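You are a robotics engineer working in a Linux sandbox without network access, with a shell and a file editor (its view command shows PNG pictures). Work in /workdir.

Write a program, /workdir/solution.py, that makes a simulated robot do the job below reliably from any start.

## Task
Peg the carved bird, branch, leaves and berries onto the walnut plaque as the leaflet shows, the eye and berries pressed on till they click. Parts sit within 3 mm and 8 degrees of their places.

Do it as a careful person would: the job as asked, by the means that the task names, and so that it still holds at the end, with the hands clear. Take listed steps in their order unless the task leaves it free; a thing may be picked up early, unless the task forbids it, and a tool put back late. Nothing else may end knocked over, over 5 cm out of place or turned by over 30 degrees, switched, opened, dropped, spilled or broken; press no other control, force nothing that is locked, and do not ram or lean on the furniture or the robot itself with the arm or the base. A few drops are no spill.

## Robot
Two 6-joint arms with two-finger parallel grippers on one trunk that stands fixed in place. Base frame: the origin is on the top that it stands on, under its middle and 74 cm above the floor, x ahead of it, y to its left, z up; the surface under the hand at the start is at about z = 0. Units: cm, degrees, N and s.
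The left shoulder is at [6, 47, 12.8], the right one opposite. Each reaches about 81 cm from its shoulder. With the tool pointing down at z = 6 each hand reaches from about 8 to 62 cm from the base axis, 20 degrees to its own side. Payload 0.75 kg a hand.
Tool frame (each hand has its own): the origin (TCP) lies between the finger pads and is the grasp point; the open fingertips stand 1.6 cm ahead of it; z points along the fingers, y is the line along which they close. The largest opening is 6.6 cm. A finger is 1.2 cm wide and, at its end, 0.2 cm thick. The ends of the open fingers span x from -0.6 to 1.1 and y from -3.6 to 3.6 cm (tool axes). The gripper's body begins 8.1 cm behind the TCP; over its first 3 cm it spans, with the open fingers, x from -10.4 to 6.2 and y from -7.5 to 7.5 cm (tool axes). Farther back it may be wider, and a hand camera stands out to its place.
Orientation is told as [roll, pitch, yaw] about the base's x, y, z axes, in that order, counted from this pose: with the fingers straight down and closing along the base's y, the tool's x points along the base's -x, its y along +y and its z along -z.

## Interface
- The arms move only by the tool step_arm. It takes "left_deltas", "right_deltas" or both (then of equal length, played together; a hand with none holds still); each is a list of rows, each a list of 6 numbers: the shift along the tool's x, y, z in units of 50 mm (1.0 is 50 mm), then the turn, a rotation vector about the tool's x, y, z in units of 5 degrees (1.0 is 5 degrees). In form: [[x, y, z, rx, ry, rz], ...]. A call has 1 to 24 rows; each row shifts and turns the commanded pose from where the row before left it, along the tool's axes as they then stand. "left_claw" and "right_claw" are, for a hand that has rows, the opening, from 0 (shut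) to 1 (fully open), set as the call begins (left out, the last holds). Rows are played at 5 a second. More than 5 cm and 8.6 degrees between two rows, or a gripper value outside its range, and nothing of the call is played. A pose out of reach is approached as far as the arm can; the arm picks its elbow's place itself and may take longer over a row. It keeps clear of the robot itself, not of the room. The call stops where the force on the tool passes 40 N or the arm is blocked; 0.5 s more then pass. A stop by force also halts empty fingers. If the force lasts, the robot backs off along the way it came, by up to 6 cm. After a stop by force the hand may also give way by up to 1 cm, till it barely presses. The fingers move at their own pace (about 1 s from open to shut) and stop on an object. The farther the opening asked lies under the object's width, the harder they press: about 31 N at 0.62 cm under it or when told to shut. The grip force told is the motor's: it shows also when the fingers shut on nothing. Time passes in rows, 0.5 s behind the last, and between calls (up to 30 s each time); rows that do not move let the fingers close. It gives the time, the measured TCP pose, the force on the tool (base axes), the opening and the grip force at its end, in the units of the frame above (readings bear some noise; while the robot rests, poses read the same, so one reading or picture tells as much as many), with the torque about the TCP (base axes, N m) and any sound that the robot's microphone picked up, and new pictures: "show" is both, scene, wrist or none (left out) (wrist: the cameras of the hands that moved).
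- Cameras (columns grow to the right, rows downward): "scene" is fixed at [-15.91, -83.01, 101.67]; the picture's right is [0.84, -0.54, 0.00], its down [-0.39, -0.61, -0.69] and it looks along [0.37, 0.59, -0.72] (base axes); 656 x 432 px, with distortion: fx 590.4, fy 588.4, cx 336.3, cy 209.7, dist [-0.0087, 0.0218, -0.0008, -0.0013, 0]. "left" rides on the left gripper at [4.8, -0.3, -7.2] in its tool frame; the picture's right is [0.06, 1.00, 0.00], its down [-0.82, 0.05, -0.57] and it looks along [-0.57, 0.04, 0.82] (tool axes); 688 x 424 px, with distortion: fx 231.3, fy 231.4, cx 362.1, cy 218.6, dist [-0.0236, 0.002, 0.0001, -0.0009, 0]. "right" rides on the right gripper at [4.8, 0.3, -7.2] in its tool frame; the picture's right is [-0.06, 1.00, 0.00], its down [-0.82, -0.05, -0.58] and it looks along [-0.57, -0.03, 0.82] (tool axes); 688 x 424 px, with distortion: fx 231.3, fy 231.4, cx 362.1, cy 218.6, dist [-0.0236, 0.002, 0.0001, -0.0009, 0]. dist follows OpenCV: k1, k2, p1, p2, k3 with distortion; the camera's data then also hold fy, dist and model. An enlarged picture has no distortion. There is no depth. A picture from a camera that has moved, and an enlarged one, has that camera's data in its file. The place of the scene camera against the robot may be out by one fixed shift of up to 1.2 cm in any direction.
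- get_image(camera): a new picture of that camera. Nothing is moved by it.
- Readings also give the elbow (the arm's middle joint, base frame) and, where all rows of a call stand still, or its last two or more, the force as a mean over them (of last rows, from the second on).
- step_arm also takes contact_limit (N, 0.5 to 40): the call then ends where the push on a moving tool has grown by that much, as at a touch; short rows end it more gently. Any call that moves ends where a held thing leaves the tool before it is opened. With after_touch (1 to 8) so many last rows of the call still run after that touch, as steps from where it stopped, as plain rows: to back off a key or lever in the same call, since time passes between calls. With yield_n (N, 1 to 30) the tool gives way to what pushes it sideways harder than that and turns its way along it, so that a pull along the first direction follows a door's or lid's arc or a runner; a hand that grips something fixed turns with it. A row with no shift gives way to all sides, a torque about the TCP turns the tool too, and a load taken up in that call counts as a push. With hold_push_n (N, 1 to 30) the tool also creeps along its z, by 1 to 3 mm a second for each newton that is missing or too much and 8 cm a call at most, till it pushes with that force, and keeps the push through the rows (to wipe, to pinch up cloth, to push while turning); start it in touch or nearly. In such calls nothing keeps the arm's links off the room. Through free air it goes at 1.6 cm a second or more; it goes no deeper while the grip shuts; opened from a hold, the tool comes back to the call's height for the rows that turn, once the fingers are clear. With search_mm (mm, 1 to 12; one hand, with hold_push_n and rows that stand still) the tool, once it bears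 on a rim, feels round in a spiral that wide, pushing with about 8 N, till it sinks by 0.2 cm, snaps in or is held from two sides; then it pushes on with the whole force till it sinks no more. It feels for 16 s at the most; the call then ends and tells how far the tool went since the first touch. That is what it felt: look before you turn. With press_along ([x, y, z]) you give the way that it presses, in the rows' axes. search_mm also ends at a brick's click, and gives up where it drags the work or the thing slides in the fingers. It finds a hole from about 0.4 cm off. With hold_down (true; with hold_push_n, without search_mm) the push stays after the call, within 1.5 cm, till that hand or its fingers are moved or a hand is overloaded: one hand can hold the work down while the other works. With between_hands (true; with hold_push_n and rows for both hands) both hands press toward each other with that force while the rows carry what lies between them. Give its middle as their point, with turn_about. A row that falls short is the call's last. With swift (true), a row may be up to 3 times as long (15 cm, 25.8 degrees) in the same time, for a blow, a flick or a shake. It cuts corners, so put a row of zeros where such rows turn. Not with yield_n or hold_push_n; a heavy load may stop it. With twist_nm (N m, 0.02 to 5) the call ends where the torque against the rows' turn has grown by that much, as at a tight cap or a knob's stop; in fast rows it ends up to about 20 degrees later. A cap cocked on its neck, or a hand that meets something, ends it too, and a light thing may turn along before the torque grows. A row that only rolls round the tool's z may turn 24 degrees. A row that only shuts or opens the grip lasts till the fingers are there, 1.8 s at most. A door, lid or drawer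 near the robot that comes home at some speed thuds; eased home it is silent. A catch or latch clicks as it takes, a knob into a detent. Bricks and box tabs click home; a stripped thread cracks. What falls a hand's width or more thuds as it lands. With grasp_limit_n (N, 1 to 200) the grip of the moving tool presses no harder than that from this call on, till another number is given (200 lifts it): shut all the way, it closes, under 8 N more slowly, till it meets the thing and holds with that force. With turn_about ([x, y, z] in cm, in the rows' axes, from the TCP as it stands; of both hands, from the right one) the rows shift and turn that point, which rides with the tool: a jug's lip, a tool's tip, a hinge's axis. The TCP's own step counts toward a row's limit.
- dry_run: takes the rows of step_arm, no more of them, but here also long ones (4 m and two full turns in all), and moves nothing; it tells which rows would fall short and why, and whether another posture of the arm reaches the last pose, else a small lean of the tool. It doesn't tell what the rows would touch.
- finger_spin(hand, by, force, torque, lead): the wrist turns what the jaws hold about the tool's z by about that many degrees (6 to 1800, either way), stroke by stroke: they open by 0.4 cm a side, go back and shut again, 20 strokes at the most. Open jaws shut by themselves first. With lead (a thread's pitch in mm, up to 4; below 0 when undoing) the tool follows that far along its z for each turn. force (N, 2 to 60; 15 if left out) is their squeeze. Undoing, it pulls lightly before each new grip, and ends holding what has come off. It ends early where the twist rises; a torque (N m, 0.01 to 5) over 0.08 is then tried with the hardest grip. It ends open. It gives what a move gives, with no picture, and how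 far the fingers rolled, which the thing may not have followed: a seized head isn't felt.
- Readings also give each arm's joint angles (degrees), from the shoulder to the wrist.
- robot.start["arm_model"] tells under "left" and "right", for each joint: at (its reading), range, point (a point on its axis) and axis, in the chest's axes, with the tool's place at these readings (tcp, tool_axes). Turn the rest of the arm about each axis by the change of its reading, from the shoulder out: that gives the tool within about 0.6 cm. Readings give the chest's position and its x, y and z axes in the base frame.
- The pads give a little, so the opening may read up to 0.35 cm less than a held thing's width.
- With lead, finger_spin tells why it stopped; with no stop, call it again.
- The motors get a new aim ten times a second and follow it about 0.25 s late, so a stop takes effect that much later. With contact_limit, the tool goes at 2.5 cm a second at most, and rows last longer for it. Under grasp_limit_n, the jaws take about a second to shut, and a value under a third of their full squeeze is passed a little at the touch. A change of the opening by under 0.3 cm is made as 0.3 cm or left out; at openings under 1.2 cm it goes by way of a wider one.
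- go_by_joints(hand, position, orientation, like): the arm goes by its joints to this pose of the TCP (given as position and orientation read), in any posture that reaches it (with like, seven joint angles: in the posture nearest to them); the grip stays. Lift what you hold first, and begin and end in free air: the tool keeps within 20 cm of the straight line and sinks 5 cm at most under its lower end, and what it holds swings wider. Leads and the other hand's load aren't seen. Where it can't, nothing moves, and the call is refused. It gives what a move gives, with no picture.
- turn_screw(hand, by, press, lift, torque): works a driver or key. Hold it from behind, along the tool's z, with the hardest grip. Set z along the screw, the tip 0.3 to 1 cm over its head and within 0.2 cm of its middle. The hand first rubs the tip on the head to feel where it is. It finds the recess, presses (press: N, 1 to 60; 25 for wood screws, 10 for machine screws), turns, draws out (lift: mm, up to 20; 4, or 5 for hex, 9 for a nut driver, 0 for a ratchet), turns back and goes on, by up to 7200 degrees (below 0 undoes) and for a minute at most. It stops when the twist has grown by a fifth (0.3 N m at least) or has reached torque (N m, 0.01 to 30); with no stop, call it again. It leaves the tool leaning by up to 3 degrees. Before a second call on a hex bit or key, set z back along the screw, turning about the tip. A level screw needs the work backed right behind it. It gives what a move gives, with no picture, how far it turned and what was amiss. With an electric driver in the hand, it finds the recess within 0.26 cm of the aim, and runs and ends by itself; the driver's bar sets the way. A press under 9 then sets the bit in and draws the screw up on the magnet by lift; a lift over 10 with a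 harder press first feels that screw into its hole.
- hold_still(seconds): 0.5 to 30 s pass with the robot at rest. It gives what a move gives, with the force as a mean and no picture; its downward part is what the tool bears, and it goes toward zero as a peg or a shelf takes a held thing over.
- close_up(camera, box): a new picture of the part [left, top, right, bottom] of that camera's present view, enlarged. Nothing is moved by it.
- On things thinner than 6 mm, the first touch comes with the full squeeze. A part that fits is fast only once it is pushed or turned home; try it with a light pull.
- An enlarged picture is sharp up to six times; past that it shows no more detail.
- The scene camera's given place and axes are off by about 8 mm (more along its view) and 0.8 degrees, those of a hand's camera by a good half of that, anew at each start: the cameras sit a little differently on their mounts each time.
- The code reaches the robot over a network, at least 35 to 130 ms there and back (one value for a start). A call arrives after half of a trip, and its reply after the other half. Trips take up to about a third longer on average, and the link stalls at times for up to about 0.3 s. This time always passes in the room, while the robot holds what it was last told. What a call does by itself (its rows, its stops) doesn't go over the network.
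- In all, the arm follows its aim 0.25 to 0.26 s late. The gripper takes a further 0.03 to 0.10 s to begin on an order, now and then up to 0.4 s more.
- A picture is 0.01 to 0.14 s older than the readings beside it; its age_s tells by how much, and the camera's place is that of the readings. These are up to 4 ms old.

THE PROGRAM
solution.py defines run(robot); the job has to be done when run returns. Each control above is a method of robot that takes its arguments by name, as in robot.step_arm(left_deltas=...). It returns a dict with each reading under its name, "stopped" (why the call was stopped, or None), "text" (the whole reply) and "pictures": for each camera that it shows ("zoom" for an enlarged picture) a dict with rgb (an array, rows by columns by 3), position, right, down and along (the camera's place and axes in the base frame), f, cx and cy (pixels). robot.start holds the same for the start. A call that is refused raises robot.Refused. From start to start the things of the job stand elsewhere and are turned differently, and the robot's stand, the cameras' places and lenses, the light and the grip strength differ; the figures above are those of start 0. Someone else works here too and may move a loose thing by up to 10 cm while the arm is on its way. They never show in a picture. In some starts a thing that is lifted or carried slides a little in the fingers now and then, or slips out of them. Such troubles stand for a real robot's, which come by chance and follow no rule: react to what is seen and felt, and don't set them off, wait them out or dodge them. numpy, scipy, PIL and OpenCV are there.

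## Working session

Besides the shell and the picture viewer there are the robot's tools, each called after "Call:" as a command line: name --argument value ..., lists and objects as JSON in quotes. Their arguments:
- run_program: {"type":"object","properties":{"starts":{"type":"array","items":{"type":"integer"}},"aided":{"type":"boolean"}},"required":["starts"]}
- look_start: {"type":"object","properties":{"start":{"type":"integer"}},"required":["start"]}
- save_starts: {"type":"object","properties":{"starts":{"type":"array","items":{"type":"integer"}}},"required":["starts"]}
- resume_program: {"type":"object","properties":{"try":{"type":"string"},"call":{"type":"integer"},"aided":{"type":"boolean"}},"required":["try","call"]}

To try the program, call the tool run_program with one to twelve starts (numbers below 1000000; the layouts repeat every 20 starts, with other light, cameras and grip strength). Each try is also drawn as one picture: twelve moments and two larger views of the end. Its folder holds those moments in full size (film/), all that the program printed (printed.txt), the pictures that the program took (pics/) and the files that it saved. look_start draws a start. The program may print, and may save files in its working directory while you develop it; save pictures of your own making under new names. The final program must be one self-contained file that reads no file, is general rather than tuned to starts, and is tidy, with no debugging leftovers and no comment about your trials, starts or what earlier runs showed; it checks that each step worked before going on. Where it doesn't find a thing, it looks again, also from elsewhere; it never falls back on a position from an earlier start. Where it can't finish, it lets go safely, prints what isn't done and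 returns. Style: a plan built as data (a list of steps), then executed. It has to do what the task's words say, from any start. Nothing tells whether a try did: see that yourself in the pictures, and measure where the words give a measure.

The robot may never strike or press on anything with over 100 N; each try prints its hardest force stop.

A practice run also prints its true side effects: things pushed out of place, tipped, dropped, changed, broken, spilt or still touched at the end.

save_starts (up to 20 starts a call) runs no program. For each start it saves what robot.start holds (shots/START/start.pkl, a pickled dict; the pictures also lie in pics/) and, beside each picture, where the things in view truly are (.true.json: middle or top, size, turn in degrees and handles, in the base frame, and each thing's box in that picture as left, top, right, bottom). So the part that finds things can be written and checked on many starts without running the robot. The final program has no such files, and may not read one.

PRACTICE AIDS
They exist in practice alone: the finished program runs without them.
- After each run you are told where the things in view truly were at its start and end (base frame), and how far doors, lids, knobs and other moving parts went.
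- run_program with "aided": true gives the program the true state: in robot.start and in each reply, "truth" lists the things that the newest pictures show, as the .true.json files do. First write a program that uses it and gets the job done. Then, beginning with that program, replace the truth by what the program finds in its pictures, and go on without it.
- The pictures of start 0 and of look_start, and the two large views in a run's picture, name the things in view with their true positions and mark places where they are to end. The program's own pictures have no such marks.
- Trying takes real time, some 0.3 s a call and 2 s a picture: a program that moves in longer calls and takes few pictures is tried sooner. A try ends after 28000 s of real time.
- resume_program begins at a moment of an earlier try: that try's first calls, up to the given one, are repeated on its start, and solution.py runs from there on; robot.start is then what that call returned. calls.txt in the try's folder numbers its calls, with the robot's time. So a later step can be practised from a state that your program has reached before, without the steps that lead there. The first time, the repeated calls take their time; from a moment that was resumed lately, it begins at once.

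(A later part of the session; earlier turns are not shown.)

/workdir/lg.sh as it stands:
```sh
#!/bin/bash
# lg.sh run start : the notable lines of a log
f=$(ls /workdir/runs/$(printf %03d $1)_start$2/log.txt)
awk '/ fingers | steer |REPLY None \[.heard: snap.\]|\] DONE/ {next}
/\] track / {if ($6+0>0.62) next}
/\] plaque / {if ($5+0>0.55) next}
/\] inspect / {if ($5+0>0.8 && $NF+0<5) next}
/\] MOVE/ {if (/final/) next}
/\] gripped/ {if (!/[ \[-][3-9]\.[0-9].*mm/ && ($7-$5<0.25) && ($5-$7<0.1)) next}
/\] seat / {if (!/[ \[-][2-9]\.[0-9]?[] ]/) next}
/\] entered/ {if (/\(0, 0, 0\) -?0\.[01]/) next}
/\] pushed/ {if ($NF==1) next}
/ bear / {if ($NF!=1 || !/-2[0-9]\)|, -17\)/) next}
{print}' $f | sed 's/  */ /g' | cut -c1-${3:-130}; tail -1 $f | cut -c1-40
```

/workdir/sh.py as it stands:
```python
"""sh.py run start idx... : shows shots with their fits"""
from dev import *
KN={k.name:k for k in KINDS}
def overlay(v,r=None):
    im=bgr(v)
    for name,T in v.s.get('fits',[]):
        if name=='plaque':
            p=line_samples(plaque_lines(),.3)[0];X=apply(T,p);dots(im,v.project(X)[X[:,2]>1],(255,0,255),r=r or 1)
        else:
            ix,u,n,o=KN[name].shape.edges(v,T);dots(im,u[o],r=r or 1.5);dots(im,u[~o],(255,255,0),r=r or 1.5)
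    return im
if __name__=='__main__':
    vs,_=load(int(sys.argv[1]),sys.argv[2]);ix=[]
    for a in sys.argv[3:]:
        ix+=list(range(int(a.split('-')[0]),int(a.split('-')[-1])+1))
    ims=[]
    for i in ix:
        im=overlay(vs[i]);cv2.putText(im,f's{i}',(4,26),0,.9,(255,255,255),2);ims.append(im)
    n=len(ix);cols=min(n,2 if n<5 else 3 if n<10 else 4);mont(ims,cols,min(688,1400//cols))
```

```bash
cd /workdir && for s in 3 14 17 16; do echo "== $s"; ./lg.sh 33 $s 170; done
```

```text
== 3
[57 s25 100s] survey 0 [-24. 18.] 152 wing 48,26 0.90; leaf 39,-21 0.89; leaf 26,-18 0.85; leaf 17,-27 0.85; branch 47,-2 0.84; berry 43,-16 0.82; berry 38,-26 0.80; leaf
[150 s44 215s] inspect 0.98 body at [16.4 19.5 1.3] yaw 33 tilt 8
[168 s45 232s] gripped 4.96 of 5.07 [ 0.6 -0.7 1.1]mm [-0. 0.7 0. ]deg
[492 s107 569s] inspect 1.2 leaf at [ 16.6 -21.2 0.7] yaw -66 tilt 180
[492 s107 569s] MOVE leaf 5 2.64 right leaf at [ 26.9 -21.1 2.3] yaw -150 tilt 100 [ 0. 11.1 -5.6]mm [ 31.3 31.3 -86. ]deg 6.11
[510 s108 594s] gripped 4.81 of 4.91 [-1.5 0.8 1.1]mm [-0.1 -0.3 -0.4]deg
[520 s110 608s] set down 0.02 [ 1.3 -4.6 12. ]
[526 s111 616s] inspect 0.87 leaf at [ 26.8 -21.3 2.3] yaw -149 tilt 89
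[526 s111 616s] MOVE leaf 5 5.09 right leaf at [ 27.3 -21.8 2. ] yaw -150 tilt 0 [-0.6 9.2 21. ]mm [ 96.8 103.8 -40.1]deg 6.1
[542 s112 636s] gripped 4.81 of 4.9 [-2.2 -0.7 1.2]mm [-0.5 0.1 -0.8]deg
[553 s114 651s] set down -0.08 [ 0.1 -1.9 10.5]
[744 s152 840s] seat branch [ 0.6 0.4 -2.7 0. 0. -0.1]
[774 s172 856s] track berry 0.0 [-0. 0. -0.]mm [0. 0. 0.]deg
[784 s178 869s] seat berry 3 [-0.4 -0.2 
== 14
[57 s25 99s] survey 0 [-22. 21.] 168 leaf 48,-13 0.89; wing 43,28 0.88; leaf 29,-21 0.86; berry 36,-18 0.85; berry 37,-26 0.80; branch 47,5 0.80; eye 46,20 0.78; leaf 16,
[165 s45 233s] gripped 4.95 of 5.07 [ 0.3 -1.1 1. ]mm [-0.3 0.3 -0. ]deg
[280 s68 342s] REPLY stopped in row 1 (left hand): the force on the tool passed its limit at 40 N (the readings are from after the stop); the commanded pose is now the me
[280 s68 342s] SETBACK the arm was stopped
[289 s69 351s] set down -0.09 [-15.3 13.4 6.4]
[297 s71 364s] track eye 0.52 [ 0.4 1.2 -1.3]mm [ 0. -0. 0.1]deg
[375 s79 444s] REPLY stopped in row 10 (left hand): the force on the tool passed its limit at 40 N (the readings are from after the stop); the commanded pose is now the m
[375 s79 444s] SETBACK the arm was stopped
[404 s83 469s] bear (0, 0, -23) [38.21 1.64 5.55] [ 0.7 -0.2 18.5] 1
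[404 s83 469s] pressed -0.05 [ 0.7 -0.2 18.5] 180.0
[412 s86 481s] MOVE leaf 1 1.29 right leaf at [ 46.4 -14.3 2. ] yaw 0 tilt 0 [-0. -3.6 19. ]mm [127.3 127.3 0. ]deg 6.11
[412 s86 481s] tight route 1.44
[429 s87 503s] gripped 4.83 of 4.91 [-0.3 0.5 0.2]mm [ 0.5 0.3 -0. ]deg
[438 s89 518s] set down 0.06 [-4. -4.1 6.6]
[584 s117 674s] inspect 1.18 leaf at [ 16.4 -13.2 0.7] yaw 82 tilt 180
[584 s117 674s] MOVE leaf 4 2.64 right leaf at [ 26.3 -22.4 2.3] yaw 0 tilt 100 [ 0. 5.6 -10.1]mm [ 31.3 -31.3 86. ]deg 6.11
[602 s118 697s] gripped 4.8 of 4.91 [0.5 0.2 0.9]mm [-0.3 -0.2 -0.1]deg
[610 s120 708s] set down 0.09 [-0.6 0.5 9. ]
[616 s121 715s] inspect 0.85 leaf at [ 26.6 -22.2 2.3] yaw 0 tilt 90
[616 s121 715s] MOVE leaf 4 5.12 right leaf at [ 26.3 -21.7 2. ] yaw -150 tilt 0 [-1. 14.2 15.9]mm [104.8 -97.7 43.4]deg 6.1
[632 s122 733s] gripped 4.81 of 4.9 [ 0.5 -0.9 2.1]mm [-0.1 -1. 0.1]deg
[642 s124 746s] set down 0.01 [-14.7 -5.8 12.2]
[699 s134 801s] inspect 0.87 leaf at [ 18.1 -32.4 1.4] yaw -64 tilt 28
[849 s161 950s] MOVE berry 3 0.62 right berry at [ 44.2 -29.4 2. ] yaw 0 tilt 0 [ 6. 0. 19.]mm [ 0. 180. 0.]deg 2.8
[851 s162 954s] track berry 0.04 [-0.9 -0.1 -0.2]mm [ 0. -0. -0.1]deg
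[851 s162 954s] SETBACK the part was not seen clearly from the hand
[854 s163 957s] inspect 0.0 berry at [ 52.2 -29.9 0.9] yaw -1 tilt 0
[856 s164 960s] around berry at [ 59.4 -35.5 0.8] yaw 0 tilt 0 0.79
[905 s175 1010s] seat branch [ 0.9 0.3 -2.9 0. 0. -0.1]
[914 s181 1014s] seat wing [-0.5 0.5 -0.6 -0. 0. -5.1]
[935 s195 1026s] track berry 0.0 [0. 0. 0.]mm [0. 0. 0.]deg
[945 s201 1038s] seat berry 3 [-0.   0.1
== 17
[57 s25 99s] survey 0 [-23. 20.] 141 leaf 32,-17 0.92; wing 45,26 0.88; berry 42,-17 0.87; leaf 38,-21 0.85; berry 42,-28 0.82; leaf 16,-17 0.80; body 26,23 0.80; leaf 18
[59 s26 114s] MOVE branch 4.11 left branch at [47.5 8.1 1.9] yaw 90 tilt 0 [ 3.9 -0.2 21.1]mm [168.8 22.2 -45.2]deg 3.21
[77 s27 140s] gripped 1.65 of 2.01 [ 0.7 -1.5 0.2]mm [-0.1 -0.4 -0.1]deg
[79 s28 142s] track branch 0.08 [ 0.3 -0.1 -0.2]mm [-0.4 -0.1 -0.7]deg
[79 s28 142s] slid? 0.24 [-4.1 -1.1 2.7]mm [-8.9 34.7 2.1]deg
[81 s29 145s] track branch 0.05 [-0.1 0.5 -0. ]mm [0.4 0.1 0.8]deg
[81 s29 145s] slid? 0.29 [-10.2 -1.7 3.3]mm [-2.5 27. 4.7]deg
[87 s29 152s] set down -0.09 [ 3.9 -1.4 10.1]
[209 s49 288s] gripped 4.94 of 5.07 [ 0.1 -0.1 1. ]mm [ 0.3 0.2 -0.2]deg
[211 s50 290s] track body 0.61 [-0.2 -0.2 0. ]mm [-0. -0. 0.3]deg
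[211 s50 290s] slid? 0.61 [-0.2 -0.2 0.1]mm [-0.1 -0.3 0.2]deg
[311 s68 395s] SETBACK a pose is out of reach
[321 s69 404s] set down -0.13 [12.4 14.9 6.3]
[407 s85 489s] entered leaf 1 (0, 0, 0) 0.24 [-0.7 0.4 -2.4] [-0.4 -5.9 12.5]
[500 s106 587s] inspect 1.2 leaf at [ 17.4 -23. 0.7] yaw -72 tilt 180
[500 s106 587s] MOVE leaf 4 2.64 right leaf at [ 27.7 -24.6 2.3] yaw -150 tilt 100 [ 0. -11.1 -5.6]mm [-31.3 31.3 86. ]deg 6.11
[512 s107 603s] gripped 4.82 of 4.91 [-1. -0.2 1.3]mm [ 0.6 0.1 -0. ]deg
[521 s109 614s] set down 0.03 [-5. -0.6 10.7]
[527 s110 622s] inspect 0.9 leaf at [ 27.4 -24.8 2.3] yaw -149 tilt 89
[527 s110 622s] MOVE leaf 4 6.98 right leaf at [ 27.2 -23.9 2.1] yaw 60 tilt 10 [ 0. -16.5 12.1]mm [-94.2 -94.2 -49. ]deg 5.61
[544 s111 644s] gripped 4.83 of 4.91 [0.9 1. 1.3]mm [-0.2 0.1 0.5]deg
[553 s113 656s] set down -0.18 [-7.3 -4.7 7.4]
[604 s123 708s] inspect 0.87 leaf at [ 19.3 -33.1 1.5] yaw 11 tilt 20
[604 s123 708s] MOVE leaf 5 1.89 right leaf at [ 27.4 -29. 2. ] yaw 0 tilt 0 [ 9.3 3.2 17.6]mm [ 19.6 -148.9 5.3]deg 3.48
[633 s126 740s] set down -0.1 [ 2. 3.8 14.7]
[816 s164 925s] seat branch [ 0.9 0.4 -2.1 0. 0. -0.1]
[846 s184 941s] track berry 0.0 [ 0. -0. 0.]mm [0. 0. 0.]deg
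[856 s190 953s] seat berry 3 [ 0.1  0.2 
== 16
[57 s25 95s] survey 0 [-20. 23.] 154 leaf 38,-17 0.93; leaf 26,-28 0.88; leaf 17,-33 0.87; berry 47,-20 0.87; branch 47,1 0.84; tail 25,30 0.81; berry 42,-30 0.78; wing 4
[153 s44 203s] inspect 0.99 body at [15.7 14.4 1.2] yaw 165 tilt 7
[170 s45 223s] gripped 4.95 of 5.07 [ 0.1 -0.1 0. ]mm [-0.5 -0.1 0.4]deg
[262 s62 306s] MOVE eye 1.41 left eye at [44.7 23.7 1.7] yaw 0 tilt 0 [-1.4 0. 20.3]mm [ 0. 170. 0.]deg 2.2
[286 s65 331s] set down -0.17 [ 5.1 -3.9 14. ]
[345 s75 391s] pressed 0.06 [-5.1 4.3 14.9] 180.0
[501 s105 546s] inspect 0.9 leaf at [17.5 -8.7 1.1] yaw 130 tilt 90
[501 s105 546s] MOVE leaf 4 5.16 right leaf at [ 27.4 -21.4 2. ] yaw -150 tilt 0 [-0.6 -9.2 21. ]mm [-96.8 103.8 40.1]deg 6.1
[519 s106 564s] gripped 4.82 of 4.9 [-1.3 -3.5 0.7]mm [0.9 1.1 0.5]deg
[530 s108 582s] set down 0.03 [-1.8 0.4 11.4]
[578 s118 629s] inspect 0.88 leaf at [ 18.5 -21.3 1.1] yaw 90 tilt 90
[578 s118 629s] MOVE leaf 5 3.0 right leaf at [ 27.4 -21.4 2. ] yaw 0 tilt 0 [ 0. -8.1 19.9]mm [-100.8 100.8 41.8]deg 6.11
[592 s119 644s] gripped 4.85 of 4.91 [-0.1 3.2 1.5]mm [ 0.2 0.7 -0.7]deg
[602 s121 657s] set down 0.07 [-8.7 -3.9 10.8]
[700 s141 758s] track berry 0.0 [0. 0. 0.]mm [0. 0. 0.]deg
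[700 s141 758s] SETBACK the part was not seen clearly from the hand
[703 s142 761s] inspect -0.05 berry at [ 42. -29.6 2.1] yaw 0 tilt 0
[705 s143 763s] around berry at [ 37.5 -26.9 2. ] yaw 0 tilt 0 0.83
[806 s163 849s] seat branch [ 1.4 0.1 -2.8 0. 0. 0. ]
[836 s183 864s] track berry 0.0 [ 0. 0. -0.]mm [0. 0. 0.]deg
[846 s189 875s] seat berry 3 [-0.1  0.2 
```

```bash
cd /workdir && awk '$1=="[255"{p=1} /^\[2[5-9][0-9] |^\[3[0-9][0-9] |^\[40[0-9] /' runs/033_start14/log.txt | cut -c1-260 | sed 's/  */ /g' | tail -n +3; sed -n 268,280p runs/033_start14/calls.txt
```

```text
[257 s65 323s] track eye 0.93 [ 0. 0. -0.1]mm [ 0. -0. -0.2]deg
[258 s66 323s] plaque 0.85 [-1.1 -0.6 -0.5]mm [-0. -0. 0.1]deg
[260 s67 325s] track eye 0.92 [ 0.1 -0. -0.1]mm [ 0. -0. -0.2]deg
[261 s68 325s] plaque 0.77 [-0.8 -1. -0.6]mm [ 0. -0.1 0.1]deg
[273 s68 336s] bear (0, 0, -4) [38.38 1.39 4.57] [-7.2 8.6 8.2] 0
[274 s68 337s] bear (0, 0, -8) [38.36 1.41 4.4 ] [-6.5 7.6 12. ] 0
[274 s68 337s] entered eye (0, 0, 0) -0.14 [-0.2 -0.1 1.4] [-6.5 7.6 12. ]
[275 s68 338s] bear (0, 0, -11) [38.36 1.44 4.32] [-7.5 6.5 12.7] 0
[276 s68 338s] bear (0, 0, -14) [38.36 1.45 4.31] [-6.7 5.3 18.3] 0
[277 s68 339s] bear (0, 0, -17) [38.36 1.47 4.3 ] [-2.3 0.1 22.8] 0
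[278 s68 340s] bear (0, 0, -20) [38.35 1.48 4.29] [ 5.3 -10. 29.8] 0
[279 s68 341s] bear (0, 0, -23) [38.37 1.5 4.28] [ 10.9 -17.4 31.1] 0
[280 s68 342s] REPLY stopped in row 1 (left hand): the force on the tool passed its limit at 40 N (the readings are from after the stop); the commanded pose is now the measured one [] [ 53. 40. 61. 3. 71. -37.]
[280 s68 342s] SETBACK the arm was stopped
[283 s69 345s] track eye 0.9 [1. 0.1 2.5]mm [-0. -1.7 0.2]deg
[289 s69 351s] set down -0.09 [-15.3 13.4 6.4]
[295 s70 359s] inspect 1.0 eye at [46.8 7.9 1.6] yaw 1 tilt 0
[295 s70 359s] MOVE eye 0.21 left final [ 1.1 0. 20.3]mm [ 0. 170. 0.]deg 2.2
[297 s71 364s] track eye 0.52 [ 0.4 1.2 -1.3]mm [ 0. -0. 0.1]deg
[310 s71 377s] gripped 0.91 of 1.0 [-0.7 1.5 0.9]mm [ 0.1 -0. -0.2]deg
[312 s72 379s] track eye 0.91 [0.3 0.2 0.1]mm [ 0.1 0. -0.8]deg
[314 s73 382s] track eye 0.9 [-0. 0. 0.]mm [-0.1 0. 0.4]deg
[315 s74 382s] plaque 0.85 [-1.3 -0.4 -0.8]mm [-0.1 -0. 0.2]deg
[317 s75 385s] track eye 0.88 [-0. -0. 0.]mm [-0. 0. 0.2]deg
[318 s76 385s] plaque 0.8 [-1.1 -0.9 -0.5]mm [-0. -0.1 0.1]deg
[332 s76 396s] bear (0, 0, -4) [38.35 1.41 4.6 ] [ 2.9 -4.2 4.5] 0
[333 s76 397s] bear (0, 0, -8) [38.36 1.46 4.57] [-2.2 0.4 7.4] 0
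[333 s76 397s] entered eye (0, 0, 0) 0.02 [-0.1 -0.3 -0.2] [-2.2 0.4 7.4]
[334 s76 398s] bear (0, 0, -11) [38.35 1.47 4.55] [-1. -0.7 12.3] 0
[335 s76 399s] bear (0, 0, -14) [38.36 1.5 4.42] [-3.7 3. 10. ] 0
[336 s76 400s] bear (0, 0, -17) [38.36 1.54 4.39] [-6.5 5.5 11.2] 0
[337 s76 401s] bear (0, 0, -20) [38.36 1.55 4.38] [ 9.2 -15.1 22.4] 0
[338 s76 402s] bear (0, 0, -23) [38.36 1.56 4.37] [ 7.7 -14.5 21.8] 0
[343 s77 408s] plaque 0.86 [-1.8 -0.4 -0.8]mm [-0.1 -0.1 0.3]deg
[344 s78 408s] track eye 0.77 [-0.1 0.1 1.1]mm [ 0. 0. -0.2]deg
[344 s78 408s] seat eye [ 0.5 0.2 1.1 0. 0. -0.2]
[347 s79 415s] track eye 0.85 [-2.9 -1.3 0.5]mm [ 0. -0. -0.]deg
[366 s79 432s] bear (0, 0, -4) [38.48 1.48 5.69] [-9.6 12.8 0.8] 0
[367 s79 432s] bear (0, 0, -8) [38.51 1.47 5.65] [ 12.1 -16.8 16.2] 0
[368 s79 433s] bear (0, 0, -11) [38.52 1.46 5.63] [ 10.6 -15.1 16.7] 0
[369 s79 434s] bear (0, 0, -14) [38.54 1.49 5.63] [ 12.8 -17.4 20.2] 0
[370 s79 435s] bear (0, 0, -17) [38.54 1.5 5.62] [ 13. -18.5 22. ] 0
[371 s79 436s] bear (0, 0, -20) [38.54 1.5 5.61] [ 5.1 -7.1 19.5] 0
[372 s79 436s] bear (0, 0, -23) [38.54 1.51 5.6 ] [ 8.5 -12.5 24.4] 0
[373 s79 439s] bear (np.int64(9), np.int64(0), -17) [44.75 6.81 3.07] [-1.4 2. 1.5] 0
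[374 s79 441s] bear (np.int64(0), np.int64(0), -17) [43.71 6.75 1.18] [-2.2 2.3 7. ] 0
[375 s79 444s] REPLY stopped in row 10 (left hand): the force on the tool passed its limit at 40 N (the readings are from after the stop); the commanded pose is now the measured one [] [ 48. 48. 52. -1. 82. 144.]
[375 s79 444s] SETBACK the arm was stopped
[379 s80 449s] inspect 1.0 eye at [38.3 1.5 5.1] yaw 0 tilt 0
[380 s81 449s] plaque 0.97 [-1.7 -1.1 -1. ]mm [-0.2 0. 0.2]deg
[381 s82 449s] track eye 1.0 [-0.3 0.5 1.1]mm [-0. -0. 0.]deg
[381 s82 449s] seat eye [-0.3 0.5 1.1 -0. -0. 0. ]
[383 s83 451s] track eye 0.87 [-0.7 0.5 0.5]mm [-0. 0. 0.6]deg
[398 s83 464s] bear (0, 0, -4) [38.29 1.6 5.69] [ 6.7 -10.2 9.1] 0
[399 s83 465s] bear (0, 0, -8) [38.3 1.61 5.69] [ 2.4 -4.3 11.5] 0
[400 s83 466s] bear (0, 0, -11) [38.29 1.61 5.68] [ 12. -15.3 17.5] 0
[401 s83 466s] bear (0, 0, -14) [38.28 1.62 5.67] [ 8.3 -11.3 19. ] 0
[402 s83 467s] bear (0, 0, -17) [38.27 1.63 5.67] [ 7.1 -10.4 20. ] 0
[403 s83 468s] bear (0, 0, -20) [38.22 1.62 5.64] [ 8.1 -9.5 21.6] 0
[404 s83 469s] REPLY None ['heard: snap'] 
[404 s83 469s] bear (0, 0, -23) [38.21 1.64 5.55] [ 0.7 -0.2 18.5] 1
[404 s83 469s] pressed -0.05 [ 0.7 -0.2 18.5] 180.0
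[408 s84 474s] plaque 0.87 [ 0.3 -0. -0.1]mm [-0.2 -0.2 0.1]deg
[409 s85 474s] track eye 0.88 [-0.3 0.5 -0. ]mm [-0. -0. -0.1]deg
[409 s85 474s] seat eye [-0.3 0.4 -0. -0. -0. -0.1]
[409 s85 474s] DONE eye
268 333.0 s step_arm
269 333.8 s step_arm
270 334.6 s step_arm
271 335.8 s step_arm
272 336.6 s step_arm
273 337.5 s step_arm
274 338.3 s step_arm
275 339.1 s step_arm
276 339.9 s step_arm
277 340.7 s step_arm
278 341.5 s step_arm
279 342.3 s step_arm
280 345.2 s step_arm
```

```bash
cd /workdir && awk '/^\[(29[0-9]|3[0-5][0-9]) /' runs/033_start17/log.txt | cut -c1-200 | sed 's/  */ /g'; echo;  awk '/^\[(5[7-9]|[6-9][0-9]) /' runs/033_start17/log.txt | cut -c1-200 | sed 's/  */ /g'
```

```text
[294 s64 368s] plaque 0.82 [-1. -0.6 -0.1]mm [ 0.1 -0.1 0. ]deg
[295 s65 368s] track wing 0.94 [-0.5 -0.7 -0.5]mm [ 0. 0. -0.4]deg
[295 s65 368s] seat wing [-0.3 -0.7 -0.6 0. 0. -0.4]
[295 s65 368s] DONE wing
[298 s66 375s] inspect 1.0 eye at [49.8 -9.5 1.5] yaw -1 tilt 0
[298 s66 375s] MOVE eye 0.54 right final [ 5.8 0. 19.1]mm [ -0. -170. -0.]deg 2.2
[301 s67 385s] track eye 0.95 [ 1.4 -0.3 -0.6]mm [-0.2 -9.5 -0.4]deg
[309 s67 393s] gripped 0.9 of 1.0 [-1. 1.1 -0.5]mm [-0.2 -0.7 -0.2]deg
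[311 s68 395s] track eye 1.0 [-1.3 -0.1 1.5]mm [0. 8.6 0.5]deg
[311 s68 395s] SETBACK a pose is out of reach
[314 s69 398s] track eye 1.0 [0. 0. 0.]mm [-0. 0. -0.1]deg
[321 s69 404s] set down -0.13 [12.4 14.9 6.3]
[327 s70 410s] inspect 0.99 eye at [47.3 -8.7 1.6] yaw -0 tilt 0
[327 s70 410s] MOVE eye 0.54 right final [ 5.8 0. 19.1]mm [ -0. -170. -0.]deg 2.2
[329 s71 413s] track eye 0.81 [ 1. 0.3 -2.2]mm [-0.3 -4. 0.1]deg
[341 s71 424s] gripped 0.9 of 1.0 [ 0.4 -0.2 0.4]mm [-0.1 -0.5 -0.1]deg
[343 s72 426s] track eye 1.0 [-0.8 -0. 2.1]mm [0.2 3.4 1.2]deg
[345 s73 428s] track eye 0.99 [ 0. 0. -0.]mm [ 0.1 -0. 0.7]deg
[346 s74 428s] plaque 0.86 [-0.3 -0.2 0.2]mm [-0.4 -0. 0. ]deg
[348 s75 430s] track eye 0.99 [ 0. 0. -0.]mm [ 0.1 -0. 0.5]deg
[349 s76 430s] plaque 0.82 [-0.7 -0.9 1.3]mm [-0.3 -0. 0.1]deg

[57 s25 99s] survey 0 [-23. 20.] 141 leaf 32,-17 0.92; wing 45,26 0.88; berry 42,-17 0.87; leaf 38,-21 0.85; berry 42,-28 0.82; leaf 16,-17 0.80; body 26,23 0.80; leaf 18,-23 0.77; eye 50,-10 0.74; b
[59 s26 114s] inspect 0.87 branch at [50. 0.3 1.8] yaw 100 tilt 0
[59 s26 114s] MOVE branch 4.11 left branch at [47.5 8.1 1.9] yaw 90 tilt 0 [ 3.9 -0.2 21.1]mm [168.8 22.2 -45.2]deg 3.21
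[62 s27 125s] track branch 0.82 [ 1.9 -0.2 1.2]mm [0. 0.1 0.1]deg
[77 s27 140s] gripped 1.65 of 2.01 [ 0.7 -1.5 0.2]mm [-0.1 -0.4 -0.1]deg
[79 s28 142s] track branch 0.08 [ 0.3 -0.1 -0.2]mm [-0.4 -0.1 -0.7]deg
[79 s28 142s] slid? 0.24 [-4.1 -1.1 2.7]mm [-8.9 34.7 2.1]deg
[81 s29 145s] track branch 0.05 [-0.1 0.5 -0. ]mm [0.4 0.1 0.8]deg
[81 s29 145s] slid? 0.29 [-10.2 -1.7 3.3]mm [-2.5 27. 4.7]deg
[87 s29 152s] set down -0.09 [ 3.9 -1.4 10.1]
[93 s30 162s] inspect 0.9 branch at [47.9 8.1 2. ] yaw 106 tilt 0
[93 s30 162s] MOVE branch 1.09 left final [-16.2 -1.7 19.1]mm [ -0. -170. -0.]deg 2.91
[96 s31 174s] track branch 0.91 [ 0. -0.4 0.4]mm [0. 0.1 0. ]deg
```

```bash
cd /workdir && for s in 3 14 17 16; do echo "== $s"; grep -E "bear.* 1$|entered (eye|berry)|pressed" runs/033_start$s/log.txt | sed 's/  */ /g' | cut -c1-110; done; grep -A12 "entered berry" runs/033_start14/log.txt | grep -E "bear|entered" | sed 's/  */ /g' | cut -c1-100; sed -n 205,230p runs/028_start14/log.txt | sed 's/  */ /g' | cut -c1-140
```

```text
== 3
[294 s68 360s] bear (0, 0, -8) [39.01 1.49 4.61] [-9.3 10.6 10.4] 1
[294 s68 360s] entered eye (0, 0, 0) -0.01 [ 0.2 -0.4 0.1] [-9.3 10.6 10.4]
[642 s130 742s] bear (0, 0, -4) [25.9 4.69 3.11] [ -5.2 -14.1 9.6] 1
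[642 s130 742s] entered berry 1 (0, 0, 0) -0.01 [ 0.2 -0.2 0.1] [ -5.2 -14.1 9.6]
[697 s139 795s] bear (0, 0, -4) [33.94 -5. 3.01] [-4.5 -6.6 7.9] 1
[697 s139 795s] entered berry 2 (0, 0, 0) 0.0 [ 0.1 -0.1 -0. ] [-4.5 -6.6 7.9]
[735 s148 831s] bear (0, 0, -8) [30.56 -5.69 3.04] [ 2.1 3.2 17.3] 1
[735 s148 831s] entered berry 3 (0, 0, 0) -0.03 [-0. -0.3 0.3] [ 2.1 3.2 17.3]
== 14
[274 s68 337s] entered eye (0, 0, 0) -0.14 [-0.2 -0.1 1.4] [-6.5 7.6 12. ]
[333 s76 397s] entered eye (0, 0, 0) 0.02 [-0.1 -0.3 -0.2] [-2.2 0.4 7.4]
[404 s83 469s] bear (0, 0, -23) [38.21 1.64 5.55] [ 0.7 -0.2 18.5] 1
[404 s83 469s] pressed -0.05 [ 0.7 -0.2 18.5] 180.0
[795 s149 894s] bear (0, 0, -8) [25.29 4.56 2.91] [-0.7 2.8 12.6] 1
[795 s149 894s] entered berry 1 (0, 0, 0) -0.08 [0.5 0.9 0.8] [-0.7 2.8 12.6]
[840 s158 938s] entered berry 2 (0, 0, 0) 0.09 [-0.4 -0.6 -0.9] [ 3.8 6.6 14.7]
[841 s158 939s] bear (0, 0, -11) [33.32 -5.06 3.01] [ 4.4 7.8 17.1] 1
[896 s171 1001s] bear (0, 0, -8) [29.93 -5.72 3. ] [ 4.1 9.9 14.2] 1
[896 s171 1001s] entered berry 3 (0, 0, 0) -0.05 [ 0. -0.1 0.5] [ 4.1 9.9 14.2]
== 17
[360 s76 440s] bear (0, 0, -4) [38.98 1.93 4.59] [-11.8 -20. 6.5] 1
[360 s76 440s] entered eye (0, 0, 0) -0.1 [0.3 0.1 1. ] [-11.8 -20. 6.5]
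[721 s142 830s] bear (0, 0, -4) [25.86 5.24 3.11] [ -6.2 -18.1 5.7] 1
[721 s142 830s] entered berry 1 (0, 0, 0) -0.05 [-0.1 -0.2 0.5] [ -6.2 -18.1 5.7]
[765 s151 875s] bear (0, 0, -8) [33.89 -4.55 2.99] [ -6.6 -10.5 10.2] 1
[765 s151 875s] entered berry 2 (0, 0, 0) -0.04 [0.6 0.1 0.4] [ -6.6 -10.5 10.2]
[807 s160 916s] bear (0, 0, -8) [30.43 -5.3 3.05] [-2.1 -4.3 11.9] 1
[807 s160 916s] entered berry 3 (0, 0, 0) -0.1 [0.3 0.3 1. ] [-2.1 -4.3 11.9]
== 16
[325 s72 369s] entered eye (0, 0, 0) 0.09 [-0.5 -0.1 -0.9] [-1.8 2.1 13.4]
[345 s75 391s] bear (0, 0, -11) [38.99 2.05 5.66] [-5.1 4.3 14.9] 1
[345 s75 391s] pressed 0.06 [-5.1 4.3 14.9] 180.0
[689 s137 742s] bear (0, 0, -4) [25.95 5.24 2.97] [ -8.6 -23. 7.5] 1
[689 s137 742s] entered berry 1 (0, 0, 0) -0.02 [0.4 0.2 0.2] [ -8.6 -23. 7.5]
[747 s150 797s] bear (0, 0, -4) [33.92 -4.4 3.05] [-5.2 -9.6 7.5] 1
[747 s150 797s] entered berry 2 (0, 0, 0) -0.03 [ 0.1 -0.5 0.3] [-5.2 -9.6 7.5]
[797 s159 841s] bear (0, 0, -4) [30.54 -5.12 3.04] [-3.6 -6.5 6.4] 1
[797 s159 841s] entered berry 3 (0, 0, 0) -0.05 [-0. -0.2 0.5] [-3.6 -6.5 6.4]
[795 s149 894s] entered berry 1 (0, 0, 0) -0.08 [0.5 0.9 0.8] [-0.7 2.8 12.6]
[840 s158 938s] entered berry 2 (0, 0, 0) 0.09 [-0.4 -0.6 -0.9] [ 3.8 6.6 14.7]
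[841 s158 939s] bear (0, 0, -11) [33.32 -5.06 3.01] [ 4.4 7.8 17.1] 1
[896 s171 1001s] entered berry 3 (0, 0, 0) -0.05 [ 0. -0.1 0.5] [ 4.1 9.9 14.2]
[662 s137 745s] inspect 1.0 berry at [ 36.4 -18.3 2.1] yaw -0 tilt 0
[662 s137 745s] MOVE berry 1 0.07 right final [ 3.6 0. 19. ]mm [ 0. 180. 0.]deg 2.8
[664 s138 748s] track berry 0.9 [ 0.2 -0.1 0. ]mm [-0. -0. 0.3]deg
[673 s138 757s] gripped 1.48 of 1.6 [ 0.7 -0. 1.7]mm [ 0.2 0.2 -0.2]deg
[675 s139 759s] track berry 0.96 [-0.2 0.1 -0.7]mm [-0. -0.2 3. ]deg
[678 s140 768s] track berry 0.9 [ 0. -0. -0.1]mm [-0. -0. 0.2]deg
[679 s141 768s] plaque 0.8 [0.5 0.4 1. ]mm [-0.1 -0.1 0.6]deg
[681 s142 770s] track berry 0.91 [0. 0. 0.]mm [-0. -0. -0.9]deg
[682 s143 770s] plaque 0.74 [1. 0.3 0.1]mm [-0.1 -0.4 0.5]deg
[701 s143 786s] entered berry 1 (0, 0, 0) 0.3 [-2.1 -2. -3. ] [ 4.7 9.3 18.2]
[709 s143 792s] pushed [ 4.6 7.4 29.4] 0
[710 s143 793s] rock [0.25 0. ] [ 2.4 -0.2 1.6] [ 4.5 7.4 29.7] 0
[711 s143 794s] rock [0.25 0. ] [ 2.4 -0.2 1.5] [ 3.7 5.3 29.1] 0
[712 s143 795s] rock [0.25 0. ] [ 2.4 -0.3 1.5] [ 3.5 5.7 28.3] 0
[713 s143 795s] rock [-0.25 0. ] [ 2.4 -0.4 1.5] [11.1 19.7 29.1] 0
[714 s143 796s] rock [-0.25 0. ] [ 2.4 -0.4 1.4] [ 8.3 10.6 20.7] 0
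[715 s143 797s] rock [-0.25 0. ] [0. 0.1 1.6] [ 1.4 -6.3 13.5] 0
[716 s143 798s] rock [0. 0.] [0. 0.1 1.6] [ 2.6 -6. 13.4] 0
[717 s143 799s] rock [0. 0.] [0. 0.1 1.6] [ 1.5 -8.6 13.9] 0
[718 s143 800s] rock [0. 0.] [0. 0.1 1.6] [ 3.6 -4.2 14.9] 0
[719 s143 800s] rock [0. 0.25] [0. 0.1 1.6] [14.2 25.9 22.3] 0
[720 s143 801s] REPLY stopped in row 1 (right hand): the force on the tool passed its limit at 40 N (the readings are from after the stop); 
[720 s143 801s] SETBACK the arm was stopped
```

```bash
cd /workdir && python sh.py 33 17 27 28 29 67 68 && echo ok
```

```text
ok
```

```bash
cd /workdir && grep -B14 -A4 -m1 "heard: snap" runs/028_start14/log.txt | sed 's/  */ /g' | cut -c1-140; echo; awk '/^\[(30[0-9]|3[1-4][0-9]) /' runs/033_start16/log.txt | sed 's/  */ /g' | cut -c1-140; awk '/^\[(24[0-9]|25[0-9]) /' runs/033_start14/log.txt | sed 's/  */ /g' | cut -c1-140; cat src/42_kinds.py src/35_fingers.py
```

```text
[273 s70 329s] rock [0. 0.25] [ 0.3 -0.1 1.7] [-13.6 11.6 15.8] 0
[274 s70 330s] rock [0. 0.25] [0.4 0.1 1.5] [-16.5 14.8 18.5] 0
[275 s70 331s] rock [ 0. -0.25] [0.3 0.2 1.6] [-0.4 -4.8 24.4] 0
[276 s70 332s] rock [ 0. -0.25] [0.2 0.3 1.7] [-2.5 -1.9 26. ] 0
[277 s70 332s] rock [ 0. -0.25] [0.1 0.3 1.7] [ 5.3 -10.4 26.4] 0
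[278 s70 333s] rock [0. 0.] [0.1 0.3 1.7] [ 6.1 -10.9 26.4] 0
[279 s70 334s] rock [0. 0.] [0.2 0.3 1.7] [ 9.3 -15.6 24.8] 0
[280 s70 335s] rock [0. 0.] [0.2 0.2 1.7] [ 7.5 -13.4 25.2] 0
[285 s71 342s] plaque 0.78 [ 0. 1.4 -0.2]mm [-0.3 0. -0. ]deg
[286 s72 342s] track eye 0.76 [-0.5 -0. 1.2]mm [ 0. -0. 0.]deg
[286 s72 342s] seat eye [ 0.2 0.1 1.2 0. -0. 0. ]
[289 s73 349s] track eye 0.86 [-0.9 0.4 0.7]mm [ 0. -0. -0.]deg
[317 s73 372s] pushed [ 11.1 -15.9 31.5] 0
[318 s73 373s] rock [0.25 0. ] [ 2.1 -1.3 0. ] [-9.3 14.3 18.4] 0
[319 s73 374s] REPLY None ['heard: snap'] 
[319 s73 374s] rock [0.25 0. ] [ 2.2 -0.6 0.5] [-12.6 17.1 16.9] 1
[319 s73 374s] pressed -0.05 [-12.6 17.1 16.9] 180.0
[322 s74 378s] plaque 0.85 [ 0.3 0.9 -0.1]mm [-0.2 -0.1 0.1]deg
[323 s75 378s] track eye 0.83 [ 0. -0.4 -0.2]mm [ 0. -0. 0.1]deg

[304 s67 351s] gripped 0.92 of 1.0 [ 0.8 -0.3 1.1]mm [-0.1 0.3 0.2]deg
[306 s68 353s] track eye 0.84 [ 0. 0.1 -0.1]mm [-0.2 -0. 1.1]deg
[308 s69 356s] track eye 0.89 [ 0. -0. -0.1]mm [-0.2 -0. 1.2]deg
[309 s70 356s] plaque 0.89 [-1. -0.1 -0.5]mm [-0. -0.3 -0.2]deg
[311 s71 358s] track eye 0.86 [ 0. 0. -0.]mm [ 0.3 0. -1.5]deg
[312 s72 358s] plaque 0.85 [-0.7 -0.3 -0.4]mm [-0.1 -0.3 -0.2]deg
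[324 s72 368s] bear (0, 0, -4) [39.17 1.85 4.65] [-11.1 13.1 7.7] 0
[325 s72 369s] bear (0, 0, -8) [39.18 1.92 4.62] [-1.8 2.1 13.4] 0
[325 s72 369s] entered eye (0, 0, 0) 0.09 [-0.5 -0.1 -0.9] [-1.8 2.1 13.4]
[326 s72 370s] bear (0, 0, -11) [39.12 1.98 4.48] [-1.4 -1.9 14. ] 0
[327 s72 370s] bear (0, 0, -14) [39.11 2.01 4.47] [-7.6 5.8 16. ] 0
[328 s72 371s] bear (0, 0, -17) [39.1 2.03 4.45] [-0.5 -0.9 22.4] 0
[329 s72 372s] bear (0, 0, -20) [39.09 2.07 4.43] [-5. 3.8 20.3] 0
[330 s72 372s] bear (0, 0, -23) [39.07 2.11 4.42] [-0.9 -2.1 25.7] 0
[335 s73 379s] plaque 0.87 [-1. -0.4 -0.3]mm [-0.1 -0.3 -0.1]deg
[336 s74 379s] track eye 0.83 [-0.9 -0.1 1.9]mm [ 0. 0. -0.1]deg
[336 s74 379s] seat eye [ 0.2 -0.2 1.9 0. 0. -0.1]
[338 s75 384s] track eye 0.84 [-2. -0.4 1.4]mm [ 0. -0. -0.4]deg
[343 s75 390s] bear (0, 0, -4) [38.98 2.04 5.7 ] [-11.8 14.9 5.2] 0
[344 s75 390s] bear (0, 0, -8) [38.98 2.05 5.68] [-6.4 6.8 12.1] 0
[345 s75 391s] REPLY None ['heard: snap'] 
[345 s75 391s] bear (0, 0, -11) [38.99 2.05 5.66] [-5.1 4.3 14.9] 1
[345 s75 391s] pressed 0.06 [-5.1 4.3 14.9] 180.0
[349 s76 396s] plaque 0.89 [-0.9 -0.6 -0. ]mm [-0.1 -0.2 -0.1]deg
[240 s63 306s] track eye 0.77 [ 1.1 -0. 0.6]mm [ 0. -0. 0.3]deg
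[253 s63 318s] gripped 0.89 of 1.0 [-0.5 -0.9 0.2]mm [-0.2 -0.1 0. ]deg
[255 s64 320s] track eye 0.88 [0.2 0.1 0. ]mm [ 0.1 0. -0.8]deg
[257 s65 323s] track eye 0.93 [ 0. 0. -0.1]mm [ 0. -0. -0.2]deg
[258 s66 323s] plaque 0.85 [-1.1 -0.6 -0.5]mm [-0. -0. 0.1]deg


@dataclass(eq=False)
class Kind:
    """A kind of part.  Its own frame has the origin under the grip point and x along the part's length."""
    name: str
    shape: Shape
    tone: tuple          # its tone less the mat's
    spread: tuple        # how much that varies
    holes: list          # x, y of the holes in its underside
    rolls: tuple = (0, 180, 90, -90)      # the ways it can lie, in degrees about x
    round: bool = False
    grip_points: tuple = (-0.6, 0, 0.6)   # where along x the fingers may take it


def own(place, points):
    """Points of the plaque's plane in the frame of the part that has this place."""
    return apply(inv(place), lift(points, 0))[:, :2]


DOME = ((1, 0.17), (0.62, 0.34), (0.2, 0.4))
BODY_HEIGHT = 1.6
BRANCH_PLACE = flat_pose(-5.0, -3.36, 0, 7.2 * DEG)
TAIL_PLACE = flat_pose(2.1, -4.4, 0, -73 * DEG)
BODY_PLACE = flat_pose(-0.61, 1.59, 0, -68 * DEG)
WING_PLACE = flat_pose(0.0, -0.44, 0, -59.4 * DEG)
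WING_PEG, WING_HOLE = (0.269, 1.726), (0.096, -0.165)
WING_OUTLINE = [(1.587, -3.099), (-0.101, -2.11), (-1.123, -0.677), (-1.518, 0.546), (-1.301, 1.736),
                (-0.388, 2.128), (0.613, 1.417), (1.511, -0.1), (1.802, -1.691)]

BRANCH = Kind("branch", carving(own(BRANCH_PLACE, INLAYS["branch"]), 1.23, 0.014), (0.28, 0.24, 0.45), (0.11, 0.12, 0.35),
              own(BRANCH_PLACE, [(-8.658, -4.177), (-2.439, -3.029)]), grip_points=(-2.2, -1, 0, 1, 2.2))
TAIL = Kind("tail", carving(own(TAIL_PLACE, INLAYS["tail"]), 1.1, 0.006, DOME), (0.49, 0.29, -0.2), (0.1, 0.13, 0.4),
            own(TAIL_PLACE, [(2.171, -4.789)]))
BODY = Kind("body", carving(own(BODY_PLACE, INLAYS["body"]), 1.23, 0.018), (0.12, -0.02, 0.6), (0.09, 0.08, 0.35),
            own(BODY_PLACE, [(-1.811, 4.884), (0.179, 0.225)]), (0, 180))
WING = Kind("wing", carving(own(WING_PLACE, WING_OUTLINE), 1.0, 0, DOME), (0.8, 0.07, -0.55), (0.22, 0.14, 0.6),
            own(WING_PLACE, [WING_HOLE]))
LEAF = Kind("leaf", carving(LEAF_INLAY, 1.1, 0, DOME), (-0.05, 0.48, 0.1), (0.1, 0.2, 0.6), [(-0.05, 0)])
EYE = Kind("eye", bead([(0.5, 0), (0.5, 0.75), (0.3, 1.0)]), (0.0, -0.25, -0.95), (0.2, 0.16, 0.45),
           [(0, 0)], (0, 90, 180), True, (0,))
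BERRY = Kind("berry", bead([(0.7, 0), (0.8, 0.2), (0.8, 1.05), (0.6, 1.47), (0.25, 1.59)]), (0.95, -0.05, -0.55),
             (0.35, 0.14, 0.7), [(0, 0)], (0, 90), True, (0,))
KINDS = [BRANCH, TAIL, BODY, WING, LEAF, EYE, BERRY]


@dataclass(eq=False)
class Step:
    """One part of the leaflet: where it belongs on the plaque, or on the earlier step that carries its peg."""
    name: str
    kind: Kind
    place: np.ndarray
    peg: float = 0.9     # height of its peg
    on: str = None
    click: bool = False


def on_body(x, y):
    return inv(BODY_PLACE) @ shift(x, y, BODY_HEIGHT)


PLAN = [
    Step("branch", BRANCH, BRANCH_PLACE),
    Step("tail", TAIL, TAIL_PLACE),
    Step("body", BODY, BODY_PLACE),
    Step("wing", WING, on_body(*WING_PEG) @ shift(*-np.array(WING_HOLE), 0) @ WING_PLACE, peg=0.7, on="body"),
    Step("eye", EYE, on_body(-1.718, 6.343), peg=0.5, on="body", click=True),
    *[Step(f"leaf {i + 1}", LEAF, flat_pose(x, y, 0, yaw * DEG)) for i, (x, y, yaw) in enumerate(LEAF_PLACES)],
    *[Step(f"berry {i + 1}", BERRY, shift(x, y, 0), click=True)
      for i, (x, y) in enumerate([(-5.058, -6.785), (4.697, 1.224), (5.387, -2.185)])],
]


# ----------------------------------------------------------------------------- seeing the fingers
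# One finger's outline as its own camera sees it, in the tool's frame, y counted from its pad.

FINGER = np.array([(1.273, 1.137, -0.5), (0.858, 0.159, 1.655), (0.858, 0, 1.655), (-0.147, 0, 1.66),
                   (-0.926, 0.217, -0.5)])
FINGERTIP = np.array([0.355, 0, 1.655])


def finger_outlines(outline, opening):
    return [((outline + [0, opening / 2, 0]) * [1, side, 1])[::side] for side in (1, -1)]


def finger_mask(view, T, opening):
    outline = FINGER.copy()
    outline[[0, 4]] += 2.8 * (FINGER[[0, 4]] - FINGER[[1, 3]])
    mask = np.zeros_like(view.hidden)
    for corners in finger_outlines(outline, opening):
        cv2.fillPoly(mask, [np.rint(view.project(apply(T, corners))).astype(np.int32)], 1)
    return grown(mask, int(1.5 + view.f / 200))


def fit_fingers(view, T, opening):
    """Refine the tool's pose in the camera's frame; gives it and the share of the outline found."""
    edges = [(a + (b - a) * t, unit(b - a)) for corners in finger_outlines(FINGER, opening)
             for a, b in zip(corners, corners[1:]) if np.linalg.norm(b - a) > 0.5 for t in np.linspace(0.1, 0.9, 12)]
    points, tangents = map(np.array, zip(*edges))
    prior, light = T, view.rgb.mean(2)
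    for reach in (70, 50, 30, 15, 8, 4, 3):
        pixels, normals = image_normals(view, T, points, tangents)
        offsets = np.arange(-reach - 4, reach + 4.1, 0.5)
        profiles = sample(light, pixels[:, None] + normals[:, None] * offsets[:, None])
        fall = -gaussian_filter1d(profiles, 2, axis=1, order=1)
        place, contrast = peak(fall, fall / (gaussian_filter1d(profiles, 2, axis=1) + 10))
        pixels = pixels + normals * (offsets[0] + 0.5 * place)[:, None]
        good = (contrast > 0.04) & view.shows(pixels, np.zeros_like(view.hidden))
        matches = Matches(points[good], pixels[good], normals[good], np.full(good.sum(), 1.5))
        T, _ = solve_pose(view, T, matches, prior, pose_weight(0.6, 0.2 * DEG), max(1, reach / 2))
    return T, (abs(matches.errors(view, T)) < 1.5).sum() / len(points)
```

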